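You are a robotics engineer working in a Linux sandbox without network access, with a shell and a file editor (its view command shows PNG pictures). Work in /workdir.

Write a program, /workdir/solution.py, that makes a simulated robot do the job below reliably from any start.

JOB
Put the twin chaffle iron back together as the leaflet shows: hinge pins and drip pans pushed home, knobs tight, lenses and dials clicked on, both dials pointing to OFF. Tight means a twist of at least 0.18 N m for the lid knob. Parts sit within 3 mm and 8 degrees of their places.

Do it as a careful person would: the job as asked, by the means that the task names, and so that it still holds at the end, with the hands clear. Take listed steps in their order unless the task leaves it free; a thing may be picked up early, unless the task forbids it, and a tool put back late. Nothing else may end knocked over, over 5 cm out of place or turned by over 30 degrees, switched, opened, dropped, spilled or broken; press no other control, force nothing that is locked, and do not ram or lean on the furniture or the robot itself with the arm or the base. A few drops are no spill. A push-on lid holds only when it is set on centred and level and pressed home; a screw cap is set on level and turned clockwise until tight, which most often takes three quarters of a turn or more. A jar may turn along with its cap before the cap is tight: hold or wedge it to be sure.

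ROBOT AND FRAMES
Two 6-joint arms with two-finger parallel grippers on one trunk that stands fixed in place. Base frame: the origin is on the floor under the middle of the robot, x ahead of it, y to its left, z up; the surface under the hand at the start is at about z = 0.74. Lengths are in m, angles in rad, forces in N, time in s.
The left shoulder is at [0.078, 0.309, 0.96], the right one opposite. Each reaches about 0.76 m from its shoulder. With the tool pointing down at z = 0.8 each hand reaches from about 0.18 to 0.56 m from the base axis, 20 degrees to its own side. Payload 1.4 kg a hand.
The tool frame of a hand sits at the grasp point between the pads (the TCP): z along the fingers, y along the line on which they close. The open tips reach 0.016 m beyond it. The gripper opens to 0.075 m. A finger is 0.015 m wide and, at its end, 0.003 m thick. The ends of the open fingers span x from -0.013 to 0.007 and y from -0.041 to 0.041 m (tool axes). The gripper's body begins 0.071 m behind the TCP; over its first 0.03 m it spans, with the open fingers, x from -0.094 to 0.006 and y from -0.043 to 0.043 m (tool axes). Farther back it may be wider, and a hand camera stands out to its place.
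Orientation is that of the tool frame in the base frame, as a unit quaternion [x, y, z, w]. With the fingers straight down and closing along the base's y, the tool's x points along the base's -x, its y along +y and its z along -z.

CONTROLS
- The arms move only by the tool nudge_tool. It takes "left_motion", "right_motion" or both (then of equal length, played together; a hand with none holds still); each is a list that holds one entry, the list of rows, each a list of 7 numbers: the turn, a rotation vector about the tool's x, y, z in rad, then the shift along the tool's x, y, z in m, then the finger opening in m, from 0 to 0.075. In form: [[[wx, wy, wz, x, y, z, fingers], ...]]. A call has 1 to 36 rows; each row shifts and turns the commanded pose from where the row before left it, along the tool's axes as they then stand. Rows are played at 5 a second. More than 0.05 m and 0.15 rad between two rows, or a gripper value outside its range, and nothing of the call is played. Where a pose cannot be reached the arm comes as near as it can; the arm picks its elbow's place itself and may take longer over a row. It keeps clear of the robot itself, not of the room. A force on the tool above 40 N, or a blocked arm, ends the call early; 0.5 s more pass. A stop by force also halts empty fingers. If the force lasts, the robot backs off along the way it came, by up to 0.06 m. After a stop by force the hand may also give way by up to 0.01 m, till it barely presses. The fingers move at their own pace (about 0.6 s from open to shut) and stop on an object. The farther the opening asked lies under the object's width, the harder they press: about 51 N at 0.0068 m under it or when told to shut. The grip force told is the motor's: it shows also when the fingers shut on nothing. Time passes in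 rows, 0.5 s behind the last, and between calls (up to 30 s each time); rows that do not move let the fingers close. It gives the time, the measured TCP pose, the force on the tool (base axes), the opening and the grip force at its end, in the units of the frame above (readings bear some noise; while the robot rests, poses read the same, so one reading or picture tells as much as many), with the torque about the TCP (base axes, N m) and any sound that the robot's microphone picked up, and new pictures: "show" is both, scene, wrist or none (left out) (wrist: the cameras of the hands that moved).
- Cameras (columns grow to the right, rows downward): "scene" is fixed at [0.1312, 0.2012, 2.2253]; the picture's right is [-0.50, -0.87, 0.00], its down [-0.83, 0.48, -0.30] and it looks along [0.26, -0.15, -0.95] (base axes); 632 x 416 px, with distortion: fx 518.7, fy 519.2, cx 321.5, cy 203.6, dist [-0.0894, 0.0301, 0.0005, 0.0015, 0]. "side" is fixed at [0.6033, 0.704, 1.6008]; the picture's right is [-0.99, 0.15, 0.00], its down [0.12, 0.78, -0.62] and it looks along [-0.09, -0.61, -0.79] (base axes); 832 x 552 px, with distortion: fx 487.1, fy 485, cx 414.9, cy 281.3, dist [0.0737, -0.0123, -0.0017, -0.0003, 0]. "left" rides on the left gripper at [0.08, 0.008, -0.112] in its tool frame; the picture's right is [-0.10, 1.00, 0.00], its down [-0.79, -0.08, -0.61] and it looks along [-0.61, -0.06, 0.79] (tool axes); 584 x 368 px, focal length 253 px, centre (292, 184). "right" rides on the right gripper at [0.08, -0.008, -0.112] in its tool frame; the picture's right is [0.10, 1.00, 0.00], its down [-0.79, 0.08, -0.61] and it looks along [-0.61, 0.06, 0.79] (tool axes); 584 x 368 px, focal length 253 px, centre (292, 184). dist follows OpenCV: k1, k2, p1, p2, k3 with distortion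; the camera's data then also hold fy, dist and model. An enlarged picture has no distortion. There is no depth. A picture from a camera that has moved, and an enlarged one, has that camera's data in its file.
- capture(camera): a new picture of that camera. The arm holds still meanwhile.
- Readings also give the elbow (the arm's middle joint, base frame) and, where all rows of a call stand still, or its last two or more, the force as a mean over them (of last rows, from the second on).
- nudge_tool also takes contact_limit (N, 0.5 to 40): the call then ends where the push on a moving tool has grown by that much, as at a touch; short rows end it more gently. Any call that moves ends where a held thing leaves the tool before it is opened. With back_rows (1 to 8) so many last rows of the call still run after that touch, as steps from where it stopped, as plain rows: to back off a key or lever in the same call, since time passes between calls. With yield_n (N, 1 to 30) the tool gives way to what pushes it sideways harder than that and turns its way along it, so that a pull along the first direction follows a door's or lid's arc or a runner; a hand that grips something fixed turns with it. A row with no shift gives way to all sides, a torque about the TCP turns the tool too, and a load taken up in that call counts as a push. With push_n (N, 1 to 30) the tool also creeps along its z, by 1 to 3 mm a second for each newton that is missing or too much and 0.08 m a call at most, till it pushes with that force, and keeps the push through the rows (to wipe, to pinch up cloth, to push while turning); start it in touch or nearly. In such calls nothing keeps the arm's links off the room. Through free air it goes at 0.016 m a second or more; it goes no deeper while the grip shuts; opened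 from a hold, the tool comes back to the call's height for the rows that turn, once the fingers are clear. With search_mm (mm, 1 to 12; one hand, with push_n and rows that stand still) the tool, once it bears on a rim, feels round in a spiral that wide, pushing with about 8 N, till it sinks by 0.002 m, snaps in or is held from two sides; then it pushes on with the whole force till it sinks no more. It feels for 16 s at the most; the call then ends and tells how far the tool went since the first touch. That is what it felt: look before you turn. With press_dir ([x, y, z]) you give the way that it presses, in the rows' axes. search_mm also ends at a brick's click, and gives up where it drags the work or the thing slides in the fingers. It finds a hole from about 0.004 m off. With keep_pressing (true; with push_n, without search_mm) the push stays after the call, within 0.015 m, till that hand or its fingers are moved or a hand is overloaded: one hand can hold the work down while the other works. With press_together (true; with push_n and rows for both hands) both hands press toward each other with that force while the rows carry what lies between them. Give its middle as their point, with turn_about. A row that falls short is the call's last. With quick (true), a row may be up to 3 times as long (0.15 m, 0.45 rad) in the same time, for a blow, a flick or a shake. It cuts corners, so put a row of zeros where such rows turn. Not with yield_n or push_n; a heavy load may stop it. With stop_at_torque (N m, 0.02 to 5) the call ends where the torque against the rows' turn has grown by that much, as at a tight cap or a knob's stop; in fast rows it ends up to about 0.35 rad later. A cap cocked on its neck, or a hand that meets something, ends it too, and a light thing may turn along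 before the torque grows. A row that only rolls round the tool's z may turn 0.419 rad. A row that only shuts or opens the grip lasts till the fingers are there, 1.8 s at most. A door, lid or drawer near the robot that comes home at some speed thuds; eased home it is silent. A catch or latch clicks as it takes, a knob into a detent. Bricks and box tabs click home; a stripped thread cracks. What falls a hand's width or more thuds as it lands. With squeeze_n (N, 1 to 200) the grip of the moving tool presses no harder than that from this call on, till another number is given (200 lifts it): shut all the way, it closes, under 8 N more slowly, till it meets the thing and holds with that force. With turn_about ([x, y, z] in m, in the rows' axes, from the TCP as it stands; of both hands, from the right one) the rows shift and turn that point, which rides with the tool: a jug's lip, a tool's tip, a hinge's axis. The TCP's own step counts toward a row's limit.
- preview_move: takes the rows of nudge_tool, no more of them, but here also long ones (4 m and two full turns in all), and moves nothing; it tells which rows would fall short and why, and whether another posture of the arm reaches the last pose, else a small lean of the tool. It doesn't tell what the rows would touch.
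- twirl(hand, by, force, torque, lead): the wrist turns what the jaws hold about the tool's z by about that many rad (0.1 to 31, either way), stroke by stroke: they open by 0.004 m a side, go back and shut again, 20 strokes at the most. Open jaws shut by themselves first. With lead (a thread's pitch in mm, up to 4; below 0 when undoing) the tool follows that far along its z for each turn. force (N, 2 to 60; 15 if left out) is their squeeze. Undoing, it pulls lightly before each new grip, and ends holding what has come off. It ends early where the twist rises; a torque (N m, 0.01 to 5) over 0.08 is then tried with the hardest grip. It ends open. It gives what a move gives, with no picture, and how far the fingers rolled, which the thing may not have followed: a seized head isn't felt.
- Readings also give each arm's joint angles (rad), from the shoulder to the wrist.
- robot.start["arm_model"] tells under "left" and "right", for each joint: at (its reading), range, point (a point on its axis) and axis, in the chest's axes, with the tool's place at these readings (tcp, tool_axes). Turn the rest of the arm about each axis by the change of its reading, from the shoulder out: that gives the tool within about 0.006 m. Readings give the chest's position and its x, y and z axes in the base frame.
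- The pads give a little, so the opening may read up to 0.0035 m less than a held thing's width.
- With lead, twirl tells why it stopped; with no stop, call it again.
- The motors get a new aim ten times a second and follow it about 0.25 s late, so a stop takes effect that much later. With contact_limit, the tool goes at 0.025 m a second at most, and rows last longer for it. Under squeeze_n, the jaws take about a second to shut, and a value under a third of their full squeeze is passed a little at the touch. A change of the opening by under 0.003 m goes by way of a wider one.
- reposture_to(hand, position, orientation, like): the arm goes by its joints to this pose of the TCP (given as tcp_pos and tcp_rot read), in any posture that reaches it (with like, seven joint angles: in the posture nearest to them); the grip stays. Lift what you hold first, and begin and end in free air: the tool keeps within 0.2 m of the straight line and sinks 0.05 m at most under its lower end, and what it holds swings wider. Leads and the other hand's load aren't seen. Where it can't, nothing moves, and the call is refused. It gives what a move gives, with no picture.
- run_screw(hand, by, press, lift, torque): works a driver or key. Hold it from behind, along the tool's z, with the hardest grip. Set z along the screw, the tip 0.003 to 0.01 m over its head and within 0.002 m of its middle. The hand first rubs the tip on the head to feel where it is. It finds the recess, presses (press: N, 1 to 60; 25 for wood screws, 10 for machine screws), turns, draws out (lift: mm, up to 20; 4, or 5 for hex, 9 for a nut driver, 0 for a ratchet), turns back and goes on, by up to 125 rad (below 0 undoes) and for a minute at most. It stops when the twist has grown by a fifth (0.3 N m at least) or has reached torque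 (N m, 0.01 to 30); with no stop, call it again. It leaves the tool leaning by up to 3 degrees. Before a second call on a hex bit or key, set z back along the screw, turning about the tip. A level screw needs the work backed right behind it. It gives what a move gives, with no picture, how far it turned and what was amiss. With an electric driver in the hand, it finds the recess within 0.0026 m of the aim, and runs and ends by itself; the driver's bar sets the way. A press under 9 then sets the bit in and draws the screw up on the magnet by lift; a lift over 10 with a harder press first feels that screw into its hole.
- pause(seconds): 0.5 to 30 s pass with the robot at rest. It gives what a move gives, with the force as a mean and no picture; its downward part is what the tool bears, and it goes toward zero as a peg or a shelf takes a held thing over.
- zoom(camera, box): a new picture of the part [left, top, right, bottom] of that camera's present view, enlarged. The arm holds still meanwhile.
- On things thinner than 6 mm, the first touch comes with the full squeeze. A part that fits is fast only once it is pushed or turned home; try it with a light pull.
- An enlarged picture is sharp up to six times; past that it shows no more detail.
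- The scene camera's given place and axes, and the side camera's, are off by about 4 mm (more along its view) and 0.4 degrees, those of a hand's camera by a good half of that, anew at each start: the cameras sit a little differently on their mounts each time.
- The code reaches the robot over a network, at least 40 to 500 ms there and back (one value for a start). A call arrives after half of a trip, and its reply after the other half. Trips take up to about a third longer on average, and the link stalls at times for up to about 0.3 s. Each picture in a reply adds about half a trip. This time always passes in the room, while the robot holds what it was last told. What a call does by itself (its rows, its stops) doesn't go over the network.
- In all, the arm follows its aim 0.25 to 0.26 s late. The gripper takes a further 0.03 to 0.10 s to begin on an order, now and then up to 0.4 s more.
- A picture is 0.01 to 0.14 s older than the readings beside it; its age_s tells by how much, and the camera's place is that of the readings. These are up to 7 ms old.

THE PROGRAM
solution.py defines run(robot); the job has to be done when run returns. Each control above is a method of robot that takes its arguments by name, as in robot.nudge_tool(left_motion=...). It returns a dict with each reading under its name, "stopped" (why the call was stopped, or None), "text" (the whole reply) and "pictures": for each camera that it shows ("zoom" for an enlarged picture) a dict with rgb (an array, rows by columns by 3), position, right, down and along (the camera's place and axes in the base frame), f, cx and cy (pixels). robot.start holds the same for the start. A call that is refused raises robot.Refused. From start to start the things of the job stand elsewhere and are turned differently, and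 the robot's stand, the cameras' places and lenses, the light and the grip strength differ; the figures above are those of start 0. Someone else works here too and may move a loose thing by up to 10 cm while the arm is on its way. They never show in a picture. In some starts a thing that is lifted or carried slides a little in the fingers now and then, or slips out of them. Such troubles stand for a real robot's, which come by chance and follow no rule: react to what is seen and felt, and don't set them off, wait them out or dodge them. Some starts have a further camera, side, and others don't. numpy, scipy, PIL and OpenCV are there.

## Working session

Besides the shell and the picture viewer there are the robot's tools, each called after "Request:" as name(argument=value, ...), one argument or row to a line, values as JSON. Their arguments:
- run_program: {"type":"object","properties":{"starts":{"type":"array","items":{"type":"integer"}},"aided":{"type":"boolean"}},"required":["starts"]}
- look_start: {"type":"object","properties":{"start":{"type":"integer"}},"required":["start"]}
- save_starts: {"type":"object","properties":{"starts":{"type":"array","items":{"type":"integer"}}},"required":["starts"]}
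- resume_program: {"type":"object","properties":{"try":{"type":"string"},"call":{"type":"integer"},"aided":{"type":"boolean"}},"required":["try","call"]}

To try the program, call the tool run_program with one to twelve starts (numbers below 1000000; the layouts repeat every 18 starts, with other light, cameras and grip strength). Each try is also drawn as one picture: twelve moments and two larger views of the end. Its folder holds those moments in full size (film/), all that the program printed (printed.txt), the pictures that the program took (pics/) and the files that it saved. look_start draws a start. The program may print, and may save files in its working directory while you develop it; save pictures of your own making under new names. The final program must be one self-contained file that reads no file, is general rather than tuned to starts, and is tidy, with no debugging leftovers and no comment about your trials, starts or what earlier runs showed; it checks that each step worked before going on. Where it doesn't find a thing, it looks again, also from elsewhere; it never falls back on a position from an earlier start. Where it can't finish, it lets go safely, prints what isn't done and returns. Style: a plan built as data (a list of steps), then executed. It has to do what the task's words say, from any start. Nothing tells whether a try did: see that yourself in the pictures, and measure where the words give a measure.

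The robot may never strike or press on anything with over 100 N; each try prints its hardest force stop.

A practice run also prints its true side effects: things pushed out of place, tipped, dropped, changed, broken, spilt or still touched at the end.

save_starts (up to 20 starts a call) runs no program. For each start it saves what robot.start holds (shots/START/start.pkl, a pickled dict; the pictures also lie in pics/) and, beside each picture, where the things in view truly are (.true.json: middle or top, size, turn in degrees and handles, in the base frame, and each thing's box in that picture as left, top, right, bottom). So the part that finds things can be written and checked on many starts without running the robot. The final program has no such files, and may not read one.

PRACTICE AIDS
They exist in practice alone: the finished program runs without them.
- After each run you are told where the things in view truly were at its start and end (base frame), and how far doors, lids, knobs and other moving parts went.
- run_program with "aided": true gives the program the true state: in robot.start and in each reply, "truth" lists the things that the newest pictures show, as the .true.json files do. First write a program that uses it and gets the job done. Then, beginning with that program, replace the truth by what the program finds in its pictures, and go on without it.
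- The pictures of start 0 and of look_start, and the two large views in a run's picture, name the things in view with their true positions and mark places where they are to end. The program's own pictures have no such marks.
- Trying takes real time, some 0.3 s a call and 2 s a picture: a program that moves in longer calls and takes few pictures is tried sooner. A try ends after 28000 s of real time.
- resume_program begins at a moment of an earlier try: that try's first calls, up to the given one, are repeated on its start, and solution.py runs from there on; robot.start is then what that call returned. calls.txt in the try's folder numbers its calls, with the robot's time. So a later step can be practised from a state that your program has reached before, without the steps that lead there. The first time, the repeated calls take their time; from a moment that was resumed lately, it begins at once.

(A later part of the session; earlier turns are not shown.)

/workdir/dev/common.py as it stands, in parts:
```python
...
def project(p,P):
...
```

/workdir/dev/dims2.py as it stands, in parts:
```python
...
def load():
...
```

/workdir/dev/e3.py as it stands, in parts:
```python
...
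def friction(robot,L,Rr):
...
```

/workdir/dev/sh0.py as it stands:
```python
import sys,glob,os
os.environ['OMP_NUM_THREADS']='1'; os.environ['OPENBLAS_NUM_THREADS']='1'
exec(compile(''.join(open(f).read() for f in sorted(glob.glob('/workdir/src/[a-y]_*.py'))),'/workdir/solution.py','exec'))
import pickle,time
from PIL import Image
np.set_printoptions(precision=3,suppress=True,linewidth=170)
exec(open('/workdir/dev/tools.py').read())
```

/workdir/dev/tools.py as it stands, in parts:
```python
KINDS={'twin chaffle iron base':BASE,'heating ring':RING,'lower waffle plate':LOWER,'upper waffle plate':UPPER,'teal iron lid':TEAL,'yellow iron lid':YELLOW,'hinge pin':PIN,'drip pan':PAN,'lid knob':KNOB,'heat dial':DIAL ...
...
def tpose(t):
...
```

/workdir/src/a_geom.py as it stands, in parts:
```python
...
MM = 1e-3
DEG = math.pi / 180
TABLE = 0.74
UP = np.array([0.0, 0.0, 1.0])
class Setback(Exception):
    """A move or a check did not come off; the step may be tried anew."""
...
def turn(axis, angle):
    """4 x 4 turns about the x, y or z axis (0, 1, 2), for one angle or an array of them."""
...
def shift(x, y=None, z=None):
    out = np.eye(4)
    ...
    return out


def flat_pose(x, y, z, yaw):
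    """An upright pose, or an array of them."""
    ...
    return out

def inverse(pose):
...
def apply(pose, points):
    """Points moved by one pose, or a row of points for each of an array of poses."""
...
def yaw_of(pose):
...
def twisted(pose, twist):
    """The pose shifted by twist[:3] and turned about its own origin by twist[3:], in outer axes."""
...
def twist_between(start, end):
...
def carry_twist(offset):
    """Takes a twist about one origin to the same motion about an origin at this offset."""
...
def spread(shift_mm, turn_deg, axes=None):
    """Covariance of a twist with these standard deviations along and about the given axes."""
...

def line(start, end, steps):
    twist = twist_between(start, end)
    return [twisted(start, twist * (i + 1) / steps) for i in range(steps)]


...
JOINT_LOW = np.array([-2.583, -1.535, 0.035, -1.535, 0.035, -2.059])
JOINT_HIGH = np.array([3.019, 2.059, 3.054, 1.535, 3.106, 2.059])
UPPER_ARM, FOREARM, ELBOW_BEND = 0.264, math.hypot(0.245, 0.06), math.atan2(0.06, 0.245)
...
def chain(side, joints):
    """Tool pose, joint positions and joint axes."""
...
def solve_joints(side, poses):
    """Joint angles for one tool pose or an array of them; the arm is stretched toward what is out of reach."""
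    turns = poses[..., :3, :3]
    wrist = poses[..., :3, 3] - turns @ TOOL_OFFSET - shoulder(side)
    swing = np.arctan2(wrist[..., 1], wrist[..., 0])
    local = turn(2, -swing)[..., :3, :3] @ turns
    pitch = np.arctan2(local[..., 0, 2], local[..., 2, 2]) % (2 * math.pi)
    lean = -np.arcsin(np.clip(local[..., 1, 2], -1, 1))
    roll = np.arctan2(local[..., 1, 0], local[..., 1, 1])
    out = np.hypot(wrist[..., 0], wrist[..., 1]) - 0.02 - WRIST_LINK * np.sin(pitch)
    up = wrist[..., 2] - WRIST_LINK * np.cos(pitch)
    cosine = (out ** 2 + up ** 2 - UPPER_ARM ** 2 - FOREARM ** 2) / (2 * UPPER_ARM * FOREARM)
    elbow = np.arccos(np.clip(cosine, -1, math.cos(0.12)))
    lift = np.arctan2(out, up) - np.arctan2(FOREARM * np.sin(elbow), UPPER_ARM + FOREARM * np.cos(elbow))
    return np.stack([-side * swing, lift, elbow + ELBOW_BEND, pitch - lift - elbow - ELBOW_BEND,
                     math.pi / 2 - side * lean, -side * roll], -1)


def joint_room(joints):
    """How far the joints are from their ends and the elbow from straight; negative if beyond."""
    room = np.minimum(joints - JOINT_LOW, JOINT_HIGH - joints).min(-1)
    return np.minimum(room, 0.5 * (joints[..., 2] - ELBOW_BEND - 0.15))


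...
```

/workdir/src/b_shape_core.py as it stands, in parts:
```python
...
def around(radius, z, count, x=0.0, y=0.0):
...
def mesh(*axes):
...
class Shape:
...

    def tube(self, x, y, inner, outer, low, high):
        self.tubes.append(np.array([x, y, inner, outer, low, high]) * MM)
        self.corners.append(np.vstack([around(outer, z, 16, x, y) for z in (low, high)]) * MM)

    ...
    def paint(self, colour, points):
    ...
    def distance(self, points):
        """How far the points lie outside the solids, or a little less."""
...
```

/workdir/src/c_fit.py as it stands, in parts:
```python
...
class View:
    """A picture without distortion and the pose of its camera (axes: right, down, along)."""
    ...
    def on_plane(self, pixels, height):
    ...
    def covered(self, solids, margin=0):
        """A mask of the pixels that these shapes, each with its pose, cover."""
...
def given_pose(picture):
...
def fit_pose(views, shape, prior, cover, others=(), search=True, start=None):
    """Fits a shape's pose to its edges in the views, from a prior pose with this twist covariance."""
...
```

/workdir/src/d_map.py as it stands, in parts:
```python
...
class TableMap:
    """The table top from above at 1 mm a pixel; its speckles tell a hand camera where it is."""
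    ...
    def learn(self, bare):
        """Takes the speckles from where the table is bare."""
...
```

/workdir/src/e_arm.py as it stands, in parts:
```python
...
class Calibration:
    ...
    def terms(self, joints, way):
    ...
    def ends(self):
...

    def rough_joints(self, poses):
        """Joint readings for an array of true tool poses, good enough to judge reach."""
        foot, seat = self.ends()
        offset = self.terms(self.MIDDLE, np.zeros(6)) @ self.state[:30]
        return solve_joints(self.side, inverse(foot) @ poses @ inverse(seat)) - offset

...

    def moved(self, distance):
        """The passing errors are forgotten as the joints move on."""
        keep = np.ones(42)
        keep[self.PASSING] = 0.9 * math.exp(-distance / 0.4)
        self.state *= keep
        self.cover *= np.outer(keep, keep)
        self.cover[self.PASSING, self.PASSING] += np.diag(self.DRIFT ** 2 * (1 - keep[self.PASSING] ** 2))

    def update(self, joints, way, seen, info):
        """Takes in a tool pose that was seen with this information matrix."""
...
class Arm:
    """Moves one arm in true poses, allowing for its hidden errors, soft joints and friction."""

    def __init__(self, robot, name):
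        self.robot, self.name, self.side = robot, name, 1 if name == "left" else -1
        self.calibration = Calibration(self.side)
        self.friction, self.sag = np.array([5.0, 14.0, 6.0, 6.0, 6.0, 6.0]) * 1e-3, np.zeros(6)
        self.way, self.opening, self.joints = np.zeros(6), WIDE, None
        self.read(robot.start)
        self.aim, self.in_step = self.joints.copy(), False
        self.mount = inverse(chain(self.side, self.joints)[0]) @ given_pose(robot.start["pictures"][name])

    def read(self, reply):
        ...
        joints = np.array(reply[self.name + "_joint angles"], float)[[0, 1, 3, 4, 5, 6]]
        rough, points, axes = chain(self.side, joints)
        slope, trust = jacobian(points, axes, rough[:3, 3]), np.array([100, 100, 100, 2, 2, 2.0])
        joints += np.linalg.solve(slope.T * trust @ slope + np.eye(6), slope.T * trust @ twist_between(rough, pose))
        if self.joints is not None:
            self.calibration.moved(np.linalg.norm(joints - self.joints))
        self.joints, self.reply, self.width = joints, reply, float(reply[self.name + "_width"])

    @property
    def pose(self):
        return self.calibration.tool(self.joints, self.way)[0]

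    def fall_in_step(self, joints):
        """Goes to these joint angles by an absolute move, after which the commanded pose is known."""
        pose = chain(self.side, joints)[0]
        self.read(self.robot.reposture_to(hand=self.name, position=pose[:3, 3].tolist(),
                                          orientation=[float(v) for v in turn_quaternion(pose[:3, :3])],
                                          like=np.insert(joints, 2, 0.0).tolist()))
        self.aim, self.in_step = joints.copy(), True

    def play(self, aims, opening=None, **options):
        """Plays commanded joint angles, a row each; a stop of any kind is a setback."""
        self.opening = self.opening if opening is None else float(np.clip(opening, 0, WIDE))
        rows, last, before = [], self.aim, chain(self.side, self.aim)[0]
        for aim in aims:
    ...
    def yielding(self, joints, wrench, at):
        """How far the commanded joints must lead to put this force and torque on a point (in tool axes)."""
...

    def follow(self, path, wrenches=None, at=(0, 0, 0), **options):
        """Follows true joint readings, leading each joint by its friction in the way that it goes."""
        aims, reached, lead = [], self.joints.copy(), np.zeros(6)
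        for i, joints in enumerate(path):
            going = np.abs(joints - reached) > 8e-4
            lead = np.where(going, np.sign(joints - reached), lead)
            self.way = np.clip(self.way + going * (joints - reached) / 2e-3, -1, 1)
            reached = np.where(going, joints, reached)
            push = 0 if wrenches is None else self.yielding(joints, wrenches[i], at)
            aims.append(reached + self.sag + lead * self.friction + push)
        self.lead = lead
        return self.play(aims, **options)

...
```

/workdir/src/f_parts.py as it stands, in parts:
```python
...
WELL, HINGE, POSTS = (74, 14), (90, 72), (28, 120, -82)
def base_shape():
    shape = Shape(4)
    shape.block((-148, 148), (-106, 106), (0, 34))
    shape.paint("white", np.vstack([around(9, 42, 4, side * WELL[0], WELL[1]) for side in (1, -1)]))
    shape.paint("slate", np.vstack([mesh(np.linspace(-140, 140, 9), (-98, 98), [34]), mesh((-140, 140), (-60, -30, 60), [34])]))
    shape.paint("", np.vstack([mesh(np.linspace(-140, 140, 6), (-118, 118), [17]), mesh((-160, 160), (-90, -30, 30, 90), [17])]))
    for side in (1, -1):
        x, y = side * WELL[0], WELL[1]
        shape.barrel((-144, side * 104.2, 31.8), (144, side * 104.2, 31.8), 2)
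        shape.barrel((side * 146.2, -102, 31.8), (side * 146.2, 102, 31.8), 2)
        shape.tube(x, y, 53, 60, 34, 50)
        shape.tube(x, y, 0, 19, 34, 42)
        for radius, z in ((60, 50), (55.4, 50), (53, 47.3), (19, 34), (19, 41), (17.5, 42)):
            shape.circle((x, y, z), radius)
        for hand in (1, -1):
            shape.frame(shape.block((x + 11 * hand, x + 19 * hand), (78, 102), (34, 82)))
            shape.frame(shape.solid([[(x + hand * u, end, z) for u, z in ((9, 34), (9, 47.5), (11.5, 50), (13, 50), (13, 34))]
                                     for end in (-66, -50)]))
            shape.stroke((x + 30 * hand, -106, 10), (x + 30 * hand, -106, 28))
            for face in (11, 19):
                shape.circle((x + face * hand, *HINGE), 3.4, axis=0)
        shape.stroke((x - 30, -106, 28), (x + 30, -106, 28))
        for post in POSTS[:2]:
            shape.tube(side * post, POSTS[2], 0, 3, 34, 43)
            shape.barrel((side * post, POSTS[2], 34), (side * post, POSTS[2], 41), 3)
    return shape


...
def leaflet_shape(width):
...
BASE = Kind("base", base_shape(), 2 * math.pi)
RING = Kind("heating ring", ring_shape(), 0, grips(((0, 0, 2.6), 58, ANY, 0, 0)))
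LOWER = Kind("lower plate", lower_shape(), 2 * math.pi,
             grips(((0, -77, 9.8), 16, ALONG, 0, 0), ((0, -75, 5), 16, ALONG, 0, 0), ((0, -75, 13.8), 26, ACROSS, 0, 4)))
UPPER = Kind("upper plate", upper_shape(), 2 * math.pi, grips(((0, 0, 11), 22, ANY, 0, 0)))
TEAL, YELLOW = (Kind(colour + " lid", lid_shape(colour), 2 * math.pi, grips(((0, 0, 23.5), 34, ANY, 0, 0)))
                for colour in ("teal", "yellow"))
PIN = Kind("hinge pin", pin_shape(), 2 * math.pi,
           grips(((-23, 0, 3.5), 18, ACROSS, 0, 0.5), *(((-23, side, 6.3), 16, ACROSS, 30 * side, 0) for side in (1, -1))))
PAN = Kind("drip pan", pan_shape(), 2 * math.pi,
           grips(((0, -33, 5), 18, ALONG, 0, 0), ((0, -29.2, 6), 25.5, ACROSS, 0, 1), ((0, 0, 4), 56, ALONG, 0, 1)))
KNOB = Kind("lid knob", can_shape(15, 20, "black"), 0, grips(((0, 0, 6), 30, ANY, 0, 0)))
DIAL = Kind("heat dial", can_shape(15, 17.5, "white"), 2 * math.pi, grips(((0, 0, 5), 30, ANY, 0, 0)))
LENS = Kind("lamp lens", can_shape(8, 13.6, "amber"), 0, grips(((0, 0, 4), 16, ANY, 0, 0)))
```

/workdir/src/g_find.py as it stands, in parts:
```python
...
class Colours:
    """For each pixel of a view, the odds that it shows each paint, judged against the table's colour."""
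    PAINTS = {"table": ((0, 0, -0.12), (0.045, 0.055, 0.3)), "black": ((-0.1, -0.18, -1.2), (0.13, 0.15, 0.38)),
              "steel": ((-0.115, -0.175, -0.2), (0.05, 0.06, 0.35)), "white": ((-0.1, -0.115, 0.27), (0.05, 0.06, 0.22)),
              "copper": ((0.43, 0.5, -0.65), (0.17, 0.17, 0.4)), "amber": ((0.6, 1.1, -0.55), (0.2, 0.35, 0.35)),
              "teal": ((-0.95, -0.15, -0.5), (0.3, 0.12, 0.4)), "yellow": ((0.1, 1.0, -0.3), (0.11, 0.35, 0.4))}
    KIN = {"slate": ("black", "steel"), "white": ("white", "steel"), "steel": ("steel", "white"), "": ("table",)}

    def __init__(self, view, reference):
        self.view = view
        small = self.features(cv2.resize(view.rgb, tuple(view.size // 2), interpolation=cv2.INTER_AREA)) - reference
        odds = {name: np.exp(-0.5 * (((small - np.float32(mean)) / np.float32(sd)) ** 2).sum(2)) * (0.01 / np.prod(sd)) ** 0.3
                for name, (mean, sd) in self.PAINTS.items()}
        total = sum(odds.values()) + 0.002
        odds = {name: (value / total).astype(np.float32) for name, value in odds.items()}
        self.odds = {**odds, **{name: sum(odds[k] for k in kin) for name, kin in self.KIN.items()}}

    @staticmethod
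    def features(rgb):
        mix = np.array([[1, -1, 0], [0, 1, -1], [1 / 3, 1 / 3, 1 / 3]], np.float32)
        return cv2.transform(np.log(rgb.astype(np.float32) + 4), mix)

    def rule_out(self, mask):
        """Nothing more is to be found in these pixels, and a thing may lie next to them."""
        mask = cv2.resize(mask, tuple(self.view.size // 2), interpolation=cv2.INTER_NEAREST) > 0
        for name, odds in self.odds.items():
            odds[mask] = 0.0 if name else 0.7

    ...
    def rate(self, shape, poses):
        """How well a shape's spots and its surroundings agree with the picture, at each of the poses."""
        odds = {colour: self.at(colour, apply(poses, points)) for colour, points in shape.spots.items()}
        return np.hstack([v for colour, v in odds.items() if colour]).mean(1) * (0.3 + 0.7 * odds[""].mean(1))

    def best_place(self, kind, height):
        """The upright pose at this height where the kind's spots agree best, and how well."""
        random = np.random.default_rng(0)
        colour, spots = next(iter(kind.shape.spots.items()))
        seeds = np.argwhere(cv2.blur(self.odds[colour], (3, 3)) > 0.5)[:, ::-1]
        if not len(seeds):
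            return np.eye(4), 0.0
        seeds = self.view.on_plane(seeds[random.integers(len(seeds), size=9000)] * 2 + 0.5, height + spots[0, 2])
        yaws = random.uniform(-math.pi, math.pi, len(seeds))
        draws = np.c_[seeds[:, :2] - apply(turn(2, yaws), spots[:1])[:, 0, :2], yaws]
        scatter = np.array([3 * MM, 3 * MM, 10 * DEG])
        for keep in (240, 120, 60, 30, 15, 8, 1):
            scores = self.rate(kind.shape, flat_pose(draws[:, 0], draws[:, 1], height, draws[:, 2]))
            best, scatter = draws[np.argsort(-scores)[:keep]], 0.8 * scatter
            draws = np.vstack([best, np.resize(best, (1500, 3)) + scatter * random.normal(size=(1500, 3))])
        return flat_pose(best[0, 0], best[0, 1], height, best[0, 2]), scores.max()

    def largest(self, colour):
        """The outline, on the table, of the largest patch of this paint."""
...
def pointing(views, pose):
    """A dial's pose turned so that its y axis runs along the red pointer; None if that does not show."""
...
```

View /tmp/a.png

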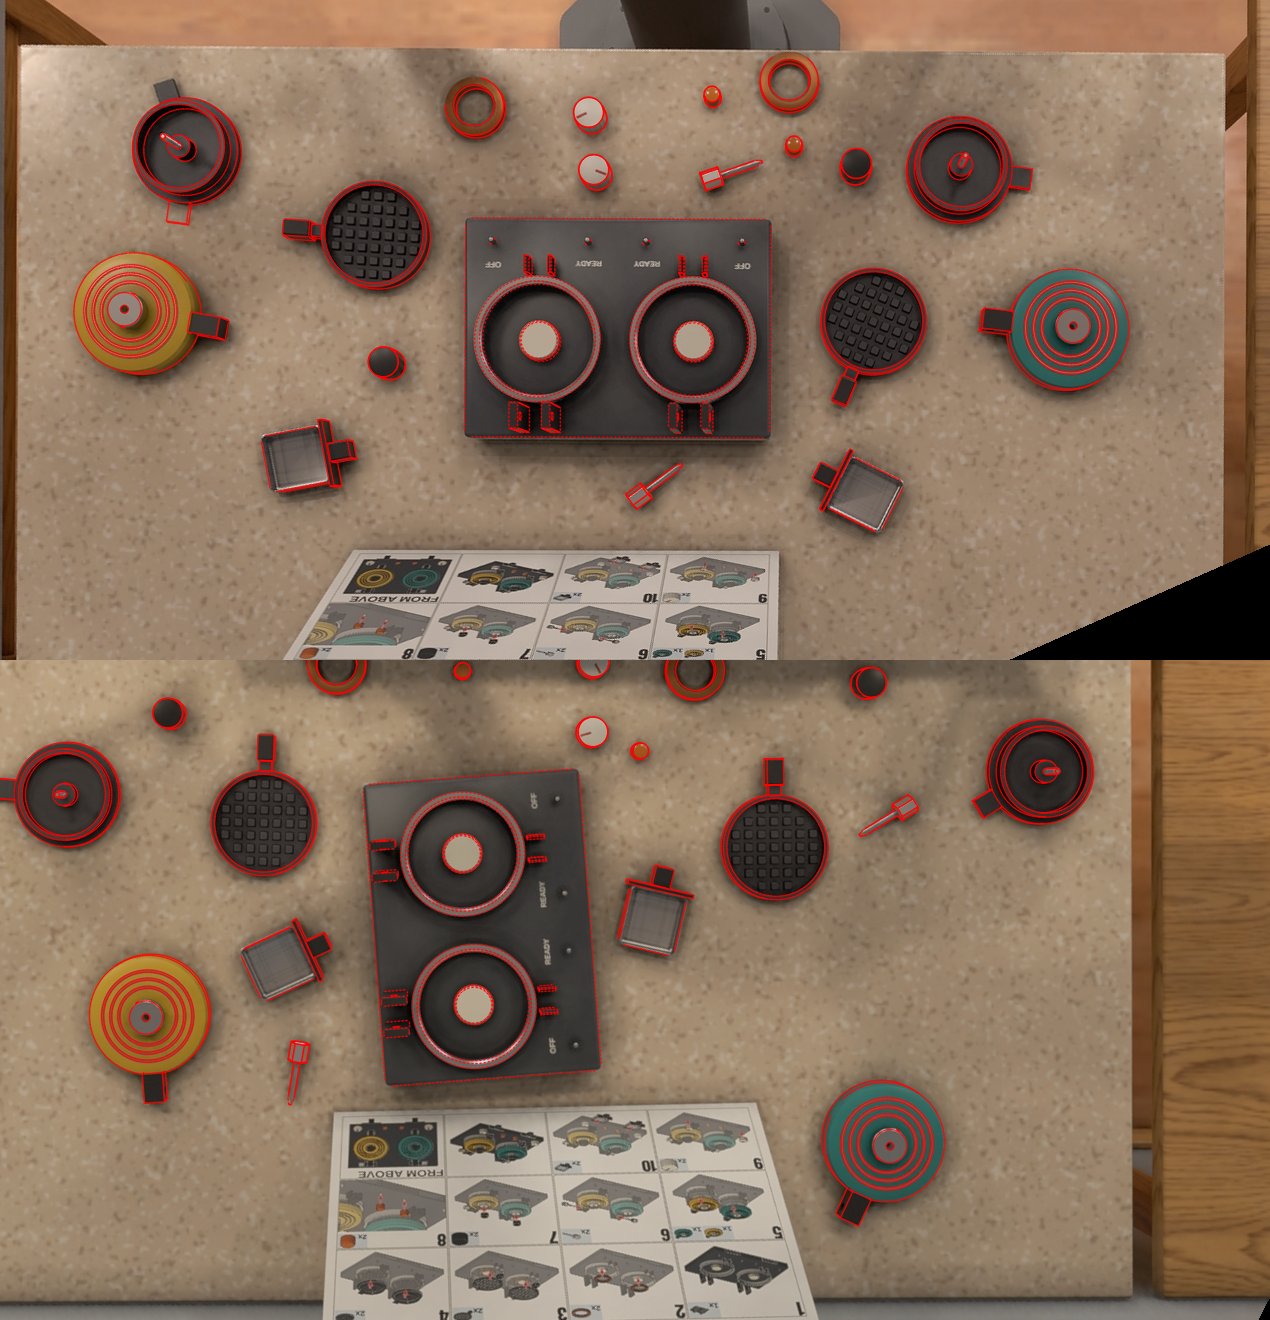

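```bash
cd /workdir; python - <<'E'
p='src/g_find.py'; s=open(p).read()
a=s.index('    PAINTS = '); b=s.index('    @staticmethod\n    def features')
s=s[:a]+'''    PAINTS = {"table": ((0, 0, -0.25), (0.045, 0.055, 0.4)), "black": ((-0.11, -0.19, -1.2), (0.1, 0.11, 0.38)),
              "steel": ((-0.115, -0.175, -0.25), (0.05, 0.06, 0.35)), "white": ((-0.1, -0.115, 0.27), (0.05, 0.06, 0.22)),
              "copper": ((0.43, 0.5, -0.7), (0.17, 0.17, 0.45)), "amber": ((0.6, 1.1, -0.6), (0.2, 0.35, 0.45)),
              "teal": ((-0.95, -0.15, -0.5), (0.3, 0.12, 0.4)), "yellow": ((0.1, 1.0, -0.3), (0.11, 0.35, 0.4))}
    LOOKS_LIKE = {"black": ("steel", 0.75), "white": ("steel", 0.75), "steel": ("white", 0.9), "amber": ("copper", 0.7),
                  "copper": ("amber", 0.7)}

    def __init__(self, view, reference):
        self.view = view
        small = self.features(cv2.resize(view.rgb, tuple(view.size // 2), interpolation=cv2.INTER_AREA)) - reference
        odds = {name: np.exp(-0.5 * (((small - np.float32(mean)) / np.float32(sd)) ** 2).sum(2)) * float(0.01 / np.prod(sd)) ** 0.3
                for name, (mean, sd) in self.PAINTS.items()}
        total = sum(odds.values()) + 0.002
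        odds.update({name: odds[name] + share * odds[other] for name, (other, share) in self.LOOKS_LIKE.items()})
        self.odds = {name: (value / total).astype(np.float32) for name, value in odds.items()}

'''+s[b:]
s=s.replace("odds[mask] = 0.0 if name else 0.7",'odds[mask] = 0.7 if name == "table" else 0.0')
s=s.replace('''        return np.hstack([v for colour, v in odds.items() if colour]).mean(1) * (0.3 + 0.7 * odds[""].mean(1))''','''        return (0.3 + 0.7 * odds.pop("table").mean(1)) * np.hstack(list(odds.values())).mean(1)''')
s=s.replace("        scatter = np.array([3 * MM, 3 * MM, 10 * DEG])\n","        scatter = np.r_[[max(3 * MM, 0.08 * kind.shape.radius)] * 2, 10 * DEG]\n")
open(p,'w').write(s)

p='src/f_parts.py'; s=open(p).read()
s=s.replace('shape.paint("",','shape.paint("table",')
a=s.index('    shape.paint("white", np.vstack([around(9'); b=s.index('    shape.paint("table", np.vstack([mesh(np.linspace(-140')
s=s[:a]+'''    shape.paint("black", np.vstack([mesh([0], (-50, 80), [34]), mesh(np.linspace(-140, 140, 9), (-98, 98), [34]),
                                    mesh((-140, 140), (-60, -30, 60), [34])]))
    shape.paint("white", np.vstack([around(9, 42, 4, side * WELL[0], WELL[1]) for side in (1, -1)]))
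'''+s[b:]
open(p,'w').write(s)

p='src/b_shape_core.py'; s=open(p).read()
s=s.replace('''    def tube(self''','''    @property
    def hull(self):
        return np.vstack(self.corners)

    @property
    def radius(self):
        return np.linalg.norm(self.hull[:, :2], axis=1).max()

    def tube(self''',1)
open(p,'w').write(s)

p='src/a_geom.py'; s=open(p).read()
s=s.replace("math.cos(0.12)))","math.cos(0.16)))")
s=s.replace('''    """How far the joints are from their ends and the elbow from straight; negative if beyond."""
    room = np.minimum(joints - JOINT_LOW, JOINT_HIGH - joints).min(-1)
    return np.minimum(room, 0.5 * (joints[..., 2] - ELBOW_BEND - 0.15))''','''    """How far the joints are from their ends (rad) and the arm from its full stretch (dm); negative if beyond."""
    room = np.minimum(joints - JOINT_LOW, JOINT_HIGH - joints).min(-1)
    return np.minimum(room, 10 * (UPPER_ARM + FOREARM) * (math.cos(0.08) - np.cos((joints[..., 2] - ELBOW_BEND) / 2)))''')
s=s.replace('''def line(start, end, steps):''','''def pull_back(cover, origin, point):
    """The covariance of a twist about one origin, as one about another point."""
    carry = carry_twist(point - origin)
    return carry @ cover @ carry.T


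def line(start, end, steps):''')
s=s.replace("def pull_back(","def carried(")
open(p,'w').write(s)

p='src/e_arm.py'; s=open(p).read()
a=s.index('    def rough_joints'); b=s.index('    def moved(')
s=s[:a]+'''    def true_joints(self, poses):
        foot, seat = self.ends()
        return solve_joints(self.side, inverse(foot) @ poses @ inverse(seat))

    def room(self, poses):
        """The joints' room to spare at each of these true tool poses."""
        true = self.true_joints(poses)
        return np.minimum(joint_room(true), joint_room(true - self.terms(self.MIDDLE, np.zeros(6)) @ self.state[:30]))

    def joints(self, pose, way):
        joints = true = self.true_joints(pose)
        for _ in range(2):
            joints = true - self.terms(joints, way) @ self.state[:30]
        return np.clip(joints, JOINT_LOW + 0.005, JOINT_HIGH - 0.005)

'''+s[b:]
s=s.replace('''        self.mount = inverse(chain(self.side, self.joints)[0]) @ given_pose(robot.start["pictures"][name])
''','')
a=s.index('    def follow(')
s=s[:a]+'''    def follow(self, poses, wrenches=None, at=(0, 0, 0), **options):
        """Passes true tool poses, a row each, leading each joint by its friction in the way that it goes.

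        The wrenches press on a point given in tool axes. In free air, what the joints miss is learnt as their sag.
        """
        if not self.in_step:
            self.fall_in_step(self.joints + self.sag)
        aims, start, reached, lead = [], self.joints.copy(), self.joints.copy(), np.zeros(6)
        for i, pose in enumerate(poses):
            going = np.abs(self.calibration.joints(pose, self.way) - reached) > self.STILL
            self.way = np.clip(self.way + going * (self.calibration.joints(pose, self.way) - reached) / 3e-3, -1, 1)
            joints = self.calibration.joints(pose, self.way)
            lead = np.where(going, np.sign(joints - reached), lead)
            reached = np.where(going, joints, reached)
            push = 0 if wrenches is None else self.yielding(joints, wrenches[i], at)
            aims.append(reached + self.sag + lead * self.friction + push)
        sounds = self.play(aims + aims[-1:], **options)
        if wrenches is None:
            self.sag = np.clip(self.sag + np.abs(lead) * (reached - self.joints), -0.03, 0.03)
        return sounds
'''
s=s.replace('''    """Moves one arm in true poses, allowing for its hidden errors, soft joints and friction."""
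''','''    """Moves one arm in true poses, allowing for its hidden errors, soft joints and friction."""
    STILL = np.array([0.4, 0.6, 0.8, 1.2, 1.2, 2.0]) * 1e-3
''')
open(p,'w').write(s)
E
cat > src/h_world.py <<'E'


# ---------------------------------------------------------------- what lies where

@dataclass(eq=False)
class Thing:
    """The base or a part. Once it has a step, it has been put on the base and moves with it."""
    kind: Kind
    pose: np.ndarray
    step: object = None

    @property
    def solid(self):
        return self.kind.shape, self.pose


def level(pose, height=TABLE):
    return flat_pose(pose[0, 3], pose[1, 3], height, yaw_of(pose))


def zoom_box(view, pixels, most):
    """The least box of the picture's own shape that holds the pixels, enlarging by so much at most."""
    half = view.size / 2 * np.clip((np.ptp(pixels, axis=0) / view.size).max(), 1 / most, 1)
    middle = np.clip((pixels.min(0) + pixels.max(0)) / 2, half, view.size - half)
    return [int(round(v)) for v in (*(middle - half), *(middle + half))]


class World:
    """The table and the things on it, as the scene camera and the hands have seen them."""
    SOUGHT = (TEAL, YELLOW, LOWER, UPPER, RING, PAN, KNOB, DIAL, LENS, PIN)

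    def __init__(self, robot):
        self.robot, self.things, self.fixed = robot, [], []
        self.base = self.eye = self.map = self.top = None

    def solids(self, *but):
        return self.fixed + [thing.solid for thing in self.things if thing not in but]

    def loose(self, kind):
        return [thing for thing in self.things if thing.kind is kind and thing.step is None]

    def move_base(self, pose):
        change = pose @ inverse(self.base.pose)
        for thing in self.things:
            if thing is self.base or thing.step:
                thing.pose = change @ thing.pose

    def gaps(self, poses, balls, solids, far=0.03):
        """For each pose, the least gap between the balls that ride with it and the table or these solids."""
        points = apply(poses, balls[:, :3]).reshape(-1, 3)
        radii = np.tile(balls[:, 3], len(poses))
        gaps = np.minimum(points[:, 2] - TABLE - radii, far)
        for shape, pose in solids:
            corners = apply(pose, shape.hull)
            outside = np.maximum(corners.min(0) - points, points - corners.max(0)).max(1)
            near = np.flatnonzero(outside - radii < gaps)
            gaps[near] = np.minimum(gaps[near], shape.distance(apply(inverse(pose), points[near])) - radii[near])
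        return gaps.reshape(len(poses), len(balls)).min(1, initial=far)

    def overview(self):
        """Enlarged scene pictures that cover the arms' reach at about 1 mm a pixel."""
        wide = View(self.robot.capture(camera="scene")["pictures"]["scene"], self.eye)
        places = mesh(np.arange(0.13, 0.9, 0.02), np.arange(-0.74, 0.75, 0.02), [TABLE])
        pixels, depth = wide.project(places[np.hypot(places[:, 0], np.abs(places[:, 1]) - 0.3) < 0.9])
        pixels, times = pixels[wide.inside(pixels)], np.clip(np.median(depth) / wide.focal / MM, 1, 6)
        size, boxes = 0.92 * wide.size / times, []
        rows = np.linspace(pixels[:, 1].min(), pixels[:, 1].max(), math.ceil(np.ptp(pixels[:, 1]) / size[1]) + 1)
        for top, bottom in zip(rows, rows[1:]):
            strip = pixels[(pixels[:, 1] >= top) & (pixels[:, 1] <= bottom), 0]
            columns = np.linspace(strip.min(), strip.max(), math.ceil(np.ptp(strip) / size[0]) + 1)
            boxes += [zoom_box(wide, np.array([[left, top], [right, bottom]]), times) for left, right in zip(columns, columns[1:])]
        return [View(self.robot.zoom(camera="scene", box=box)["pictures"]["zoom"], wide.pose) for box in boxes]

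    def colours_on_table(self, view):
        """The colours of a view from above, with all ruled out but the table top; notes its outline and the leaflet."""
        middle = view.project(mesh(np.linspace(0.3, 0.7, 60), np.linspace(-0.45, 0.45, 120), [TABLE]))[0].astype(int)
        colours = Colours(view, np.median(Colours.features(view.rgb[None, middle[:, 1], middle[:, 0]])[0], 0))
        self.top = colours.largest("table")
        if len(self.top) < 3:
            raise Setback("the table is not in view")
        colours.rule_out(255 - self.table_mask(view))
        paper = colours.largest("white")
        if len(paper) and np.ptp(paper[:, 1]) > 0.2:
            left, right = (paper[np.argmax(paper @ (-1, 0.5 * side))] for side in (1, -1))
            self.fixed = [(leaflet_shape(np.linalg.norm(left - right) / MM),
                           flat_pose(*(left + right) / 2, TABLE, math.atan2(right[0] - left[0], left[1] - right[1])))]
        colours.rule_out(view.covered(self.fixed, 4))
        return colours

    def table_mask(self, view):
        places = view.on_plane(mesh(*(np.arange(2, n, 4) for n in view.size)), TABLE)
        faces = ConvexHull(self.top).equations
        inside = ((places[:, :2] @ faces[:, :2].T + faces[:, 2]).max(1) < 0).reshape((view.size + 1) // 4).T
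        return cv2.resize(inside.astype(np.uint8) * 255, tuple(view.size), interpolation=cv2.INTER_NEAREST)

    def find(self, kind, colours, others, doubt=0.0):
        """The pose of the likeliest thing of this kind that stands on the table in a view, or None."""
        view = colours.view
        for _ in range(3):
            pose, score = colours.best_place(kind, TABLE)
            if score < 0.45:
                break
            cover = spread((3, 3, 0.1), (0.05, 0.05, 0.3 / max(kind.shape.radius, 0.05))) + doubt
            fits = [fit_pose([view], kind.shape, pose @ turn(2, flip), cover, others) for flip in (0, math.pi)[:1 + (kind is BASE)]]
            fit = max(fits, key=lambda fit: fit.seen)
            pose = pointing([view], fit.pose) if kind is DIAL else fit.pose
            colours.rule_out(view.covered([(kind.shape, fit.pose)], 3))
            if pose is not None and fit.seen * score > 0.2:
                return level(pose)
        return None

    def chart(self):
        """The first look: sets the scene camera true by the base, finds the parts and maps the table."""
        views = self.overview()
        view = TableMap(views).view
        rough = self.find(BASE, self.colours_on_table(view), [])
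        if rough is None:
            raise Setback("the base is not in view")
        cover = spread((2, 2, 0), (0, 0, 0.5)) + carried(spread((4, 4, 8), 0.4), view.pose[:3, 3], rough[:3, 3])
        seen = fit_pose(views, BASE.shape, rough, cover).pose
        eye = view.pose[:3, 3]
        foot = eye + (seen[:3, 3] - eye) * (TABLE - eye[2]) / (seen[2, 3] - eye[2])
        self.eye = flat_pose(*foot, yaw_of(seen)) @ inverse(seen) @ views[0].pose
        for view in views:
            view.pose = self.eye
        self.map = TableMap(views)
        self.survey(self.map.view)
        view = self.map.view
        self.map.learn((self.table_mask(view) & ~view.covered(self.solids(), 3)).T > 0)

    def survey(self, view=None):
        """Finds the base and all loose parts anew."""
        view = view or TableMap(self.overview()).view
        colours = self.colours_on_table(view)
        placed = [thing for thing in self.things if thing.step]
        pose = self.find(BASE, colours, [])
        if pose is None:
            raise Setback("the base is not in view")
        self.base = self.base or Thing(BASE, pose)
        self.things = [self.base, *placed]
        self.move_base(pose)
        colours.rule_out(view.covered(self.solids(), 3))
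        for kind in self.SOUGHT:
            for _ in range(self.missing(kind)):
                pose = self.find(kind, colours, self.solids())
                if pose is not None:
                    self.things.append(Thing(kind, pose))

    def missing(self, kind):
        return sum(step.kind is kind for step in PLAN) - sum(thing.kind is kind for thing in self.things)
E
cat > src/f_steps.py <<'E'


# ---------------------------------------------------------------- the leaflet as a plan

@dataclass(eq=False)
class Step:
    """One part into one seat. Poses and ways are in the base's frame, lengths in mm.

    The part goes in along its way and first meets the iron when it is `entry` short of the seat; `key` is
    the point of it that has to be lined up best. `finish` names the skill that makes it fast.
    """
    kind: Kind
    where: str
    seat: np.ndarray
    entry: float
    key: tuple
    force: float
    finish: str = "rest"
    way: np.ndarray = field(default_factory=lambda: -UP)

    def __str__(self):
        return f"{self.kind.name} ({self.where})"


def make_plan():
    sides = (("left", -1), ("right", 1))

    def at(x, y, z, yaw=0.0):
        return flat_pose(x * MM, y * MM, z * MM, yaw)

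    def in_well(side, z):
        return at(side * WELL[0], WELL[1], z)

    return [
        *(Step(RING, name, in_well(side, 34), 8, (0, 0, 0), 3) for name, side in sides),
        *(Step(LOWER, name, in_well(side, 43), 7, (0, -60, 0), 2) for name, side in sides),
        *(Step(UPPER, name, in_well(side, 55), 25, (0, 68, 2), 3) for name, side in sides),
        *(Step(lid, name, in_well(side, 63), 28, (0, 50, 0), 4) for lid, (name, side) in zip((TEAL, YELLOW), sides)),
        *(Step(PIN, name, at(side * (WELL[0] + 6), HINGE[0], HINGE[1] - 8, (side + 1) * math.pi / 2), 44, (29, 0, 8), 8,
               "shove", np.array([-side, 0.0, 0.0])) for name, side in sides),
        *(Step(KNOB, name, in_well(side, 94), 9, (0, 0, 0), 4, "screw") for name, side in sides),
        *(Step(LENS, name, at(side * POSTS[0], POSTS[2], 34), 10, (0, 0, 0), 15, "click") for name, side in sides),
        *(Step(DIAL, name, at(side * POSTS[1], POSTS[2], 34), 10, (0, 0, 0), 15, "click") for name, side in sides),
        *(Step(PAN, name, at(side * WELL[0], -88, 10), 60, (0, 42, 0), 8, "shove", np.array([0.0, 1.0, 0.0]))
          for name, side in sides),
    ]


PLAN = make_plan()
E
cat > dev/f2.py <<'E'
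from sh0 import *
from common import sheet
ims=[]
for s in map(int,sys.argv[1:]):
    D=pickle.load(open(f'../runs/007_start{s}/S.pkl','rb')); t0=time.time()
    W=World(None); W.overview=lambda:[View(p) for p in D['mosaic']]
    W.chart(); E=[];X=[]
    for t in D['truth']:
        k=KINDS[t['name']]; T=tpose(t)
        e=min([twist_between(T,th.pose) for th in W.things if th.kind is k],key=lambda e:np.linalg.norm(e[:3])); E.append([e[0]*1e3,e[1]*1e3,e[5]/DEG*(k.repeat>0)]); X.append(T[:2,3])
    E=np.array(E);X=np.array(X)-X[0]
    A=np.zeros((len(X),2,3)); A[:,0,0]=A[:,1,1]=1; A[:,0,2]=-X[:,1];A[:,1,2]=X[:,0]; A=A.reshape(-1,3); c=np.linalg.lstsq(A,E[:,:2].ravel(),rcond=None)[0]; r=E[:,:2].ravel()-A@c
    print(s,len(W.things),'shift',c,'resid rms %.2f max %.2f'%(r.std(),np.abs(r).max()),'yaw max',np.abs(E[:,2]).max().round(1),'eye change',twist_between(View(D['mosaic'][0]).pose,W.eye)*1e3,round(time.time()-t0,1))
    pickle.dump(([(t.kind.name,t.pose) for t in W.things],W.top,W.fixed[0][1]),open(f'/tmp/w{s}.pkl','wb'))
E
cd dev; python f2.py 18 19 20 21 22 23 24 25 26
```

```text
18 19 shift [-1.177 -8.024 -4.733] resid rms 0.75 max 1.79 yaw max 2.1 eye change [ 2.956 -3.2   -6.812  1.962  3.574  0.   ] 6.6
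19 19 shift [ 8.275  0.855 -7.28 ] resid rms 0.75 max 2.40 yaw max 4.1 eye change [12.259 -3.49   2.26   3.034 10.233 -0.   ] 7.0
20 19 shift [-7.12  -7.749 -7.8  ] resid rms 0.64 max 1.66 yaw max 3.0 eye change [-10.736   0.308  -0.119   0.259  -9.106  -0.   ] 6.5
21 19 shift [ 3.4  -1.81 -3.85] resid rms 0.49 max 1.58 yaw max 2.2 eye change [ 3.589  1.393 -7.734  0.569  1.064  0.   ] 6.2
22 19 shift [-4.962 -6.075 -4.296] resid rms 0.87 max 2.21 yaw max 2.0 eye change [ 3.708  7.169  8.532 -4.716  4.285 -0.   ] 4.7
23 19 shift [-10.732  -6.197   0.724] resid rms 0.54 max 1.06 yaw max 3.5 eye change [  4.473 -12.064   5.674   7.455   4.27   -0.   ] 6.3
24 19 shift [-3.96  -3.44   3.434] resid rms 1.16 max 3.03 yaw max 5.2 eye change [ 8.833 -6.092  7.331  4.967  8.463 -0.   ] 6.6
25 19 shift [  4.981 -10.942  -2.511] resid rms 0.68 max 1.67 yaw max 2.7 eye change [-11.281  -8.087  -6.562   7.334 -10.383   0.   ] 6.5
26 19 shift [-6.383  1.7    3.944] resid rms 0.72 max 1.56 yaw max 1.6 eye change [ 2.77  -6.209  0.71   3.92   1.794 -0.   ] 6.2
```

```bash
cd /workdir/dev; cat > f3.py <<'E'
from sh0 import *
for s in range(18,27):
    D=pickle.load(open(f'../runs/007_start{s}/S.pkl','rb'))
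    views=[View(p) for p in D['mosaic']]; given=views[0].pose.copy()
    T=[(KINDS[t['name']],tpose(t)) for t in D['truth']]
    W=World(None); view=TableMap(views).view; rough=W.find(BASE,W.colours_on_table(view),[])
    off=rough[:3,3]-T[0][1][:3,3]
    # reference camera: fitted to all true places
    from scipy.optimize import least_squares
    P=[];Q=[]
    for k,p in T:
        if k in (PIN,): continue
        f=fit_pose(views,k.shape,shift(off)@p,spread((4,4,0.01),(0.01,0.01,2)))
        P.append(p[:3,3]);Q.append(f.pose[:3,3])
    P=np.array(P);Q=np.array(Q)
    rays=apply(inverse(given),Q)
    def res(eye):
        w=rays@eye[:3,:3].T; return (eye[:3,3]+w*(TABLE-eye[2,3])/w[:,2:]-P)[:,:2].ravel()*1e3
    def rigid(eye):
        r=least_squares(lambda x:res(flat_pose(x[0],x[1],0,x[2])@eye),np.zeros(3)); return r.fun.std()
    r=least_squares(lambda x:res(twisted(given,x)),np.zeros(6))
    out=[rigid(given)]
    for sd in (0.001,0.1,0.4):
        cover = spread((2, 2, 0), (0, 0, 0.5)) + carried(spread((4, 4, 8), (sd,sd,0.4)), given[:3, 3], rough[:3, 3])
        seen = fit_pose(views, BASE.shape, rough, cover).pose; eye=given[:3,3]
        foot = eye + (seen[:3, 3] - eye) * (TABLE - eye[2]) / (seen[2, 3] - eye[2])
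        e=flat_pose(*foot, yaw_of(seen)) @ inverse(seen) @ given; out.append(rigid(e))
    print(s,np.round(out,2),'best',r.fun.std().round(2),'true',r.x[2:5]*1e3,'base',twist_between(given,e)[2:5]*1e3)
E
python f3.py
```

```text
18 [1.91 0.77 0.75 0.74] best 0.34 true [-7.531  5.436 -0.739] base [-6.812  1.962  3.574]
19 [0.49 0.53 0.5  0.58] best 0.38 true [ 2.835 -3.503  4.608] base [ 2.26   3.034 10.233]
20 [0.87 0.44 0.45 0.52] best 0.25 true [ 4.59   2.498 -3.557] base [-0.119  0.259 -9.106]
21 [1.66 0.39 0.57 0.35] best 0.33 true [-8.706  2.175  1.76 ] base [-7.734  0.569  1.064]
22 [0.48 0.62 0.68 0.74] best 0.34 true [ 1.656 -1.763 -0.901] base [ 8.532 -4.716  4.285]
23 [1.31 0.63 0.48 0.48] best 0.39 true [ 2.637  5.888 -2.634] base [5.674 7.455 4.27 ]
24 [0.66 0.53 0.63 0.81] best 0.33 true [-0.364  2.342 -8.932] base [7.331 4.967 8.463]
25 [0.7  0.45 0.36 0.57] best 0.28 true [-4.349  6.024 -0.431] base [ -6.562   7.334 -10.383]
26 [0.53 0.57 0.61 0.67] best 0.39 true [-3.232  2.896 -6.165] base [0.71  3.92  1.794]
```

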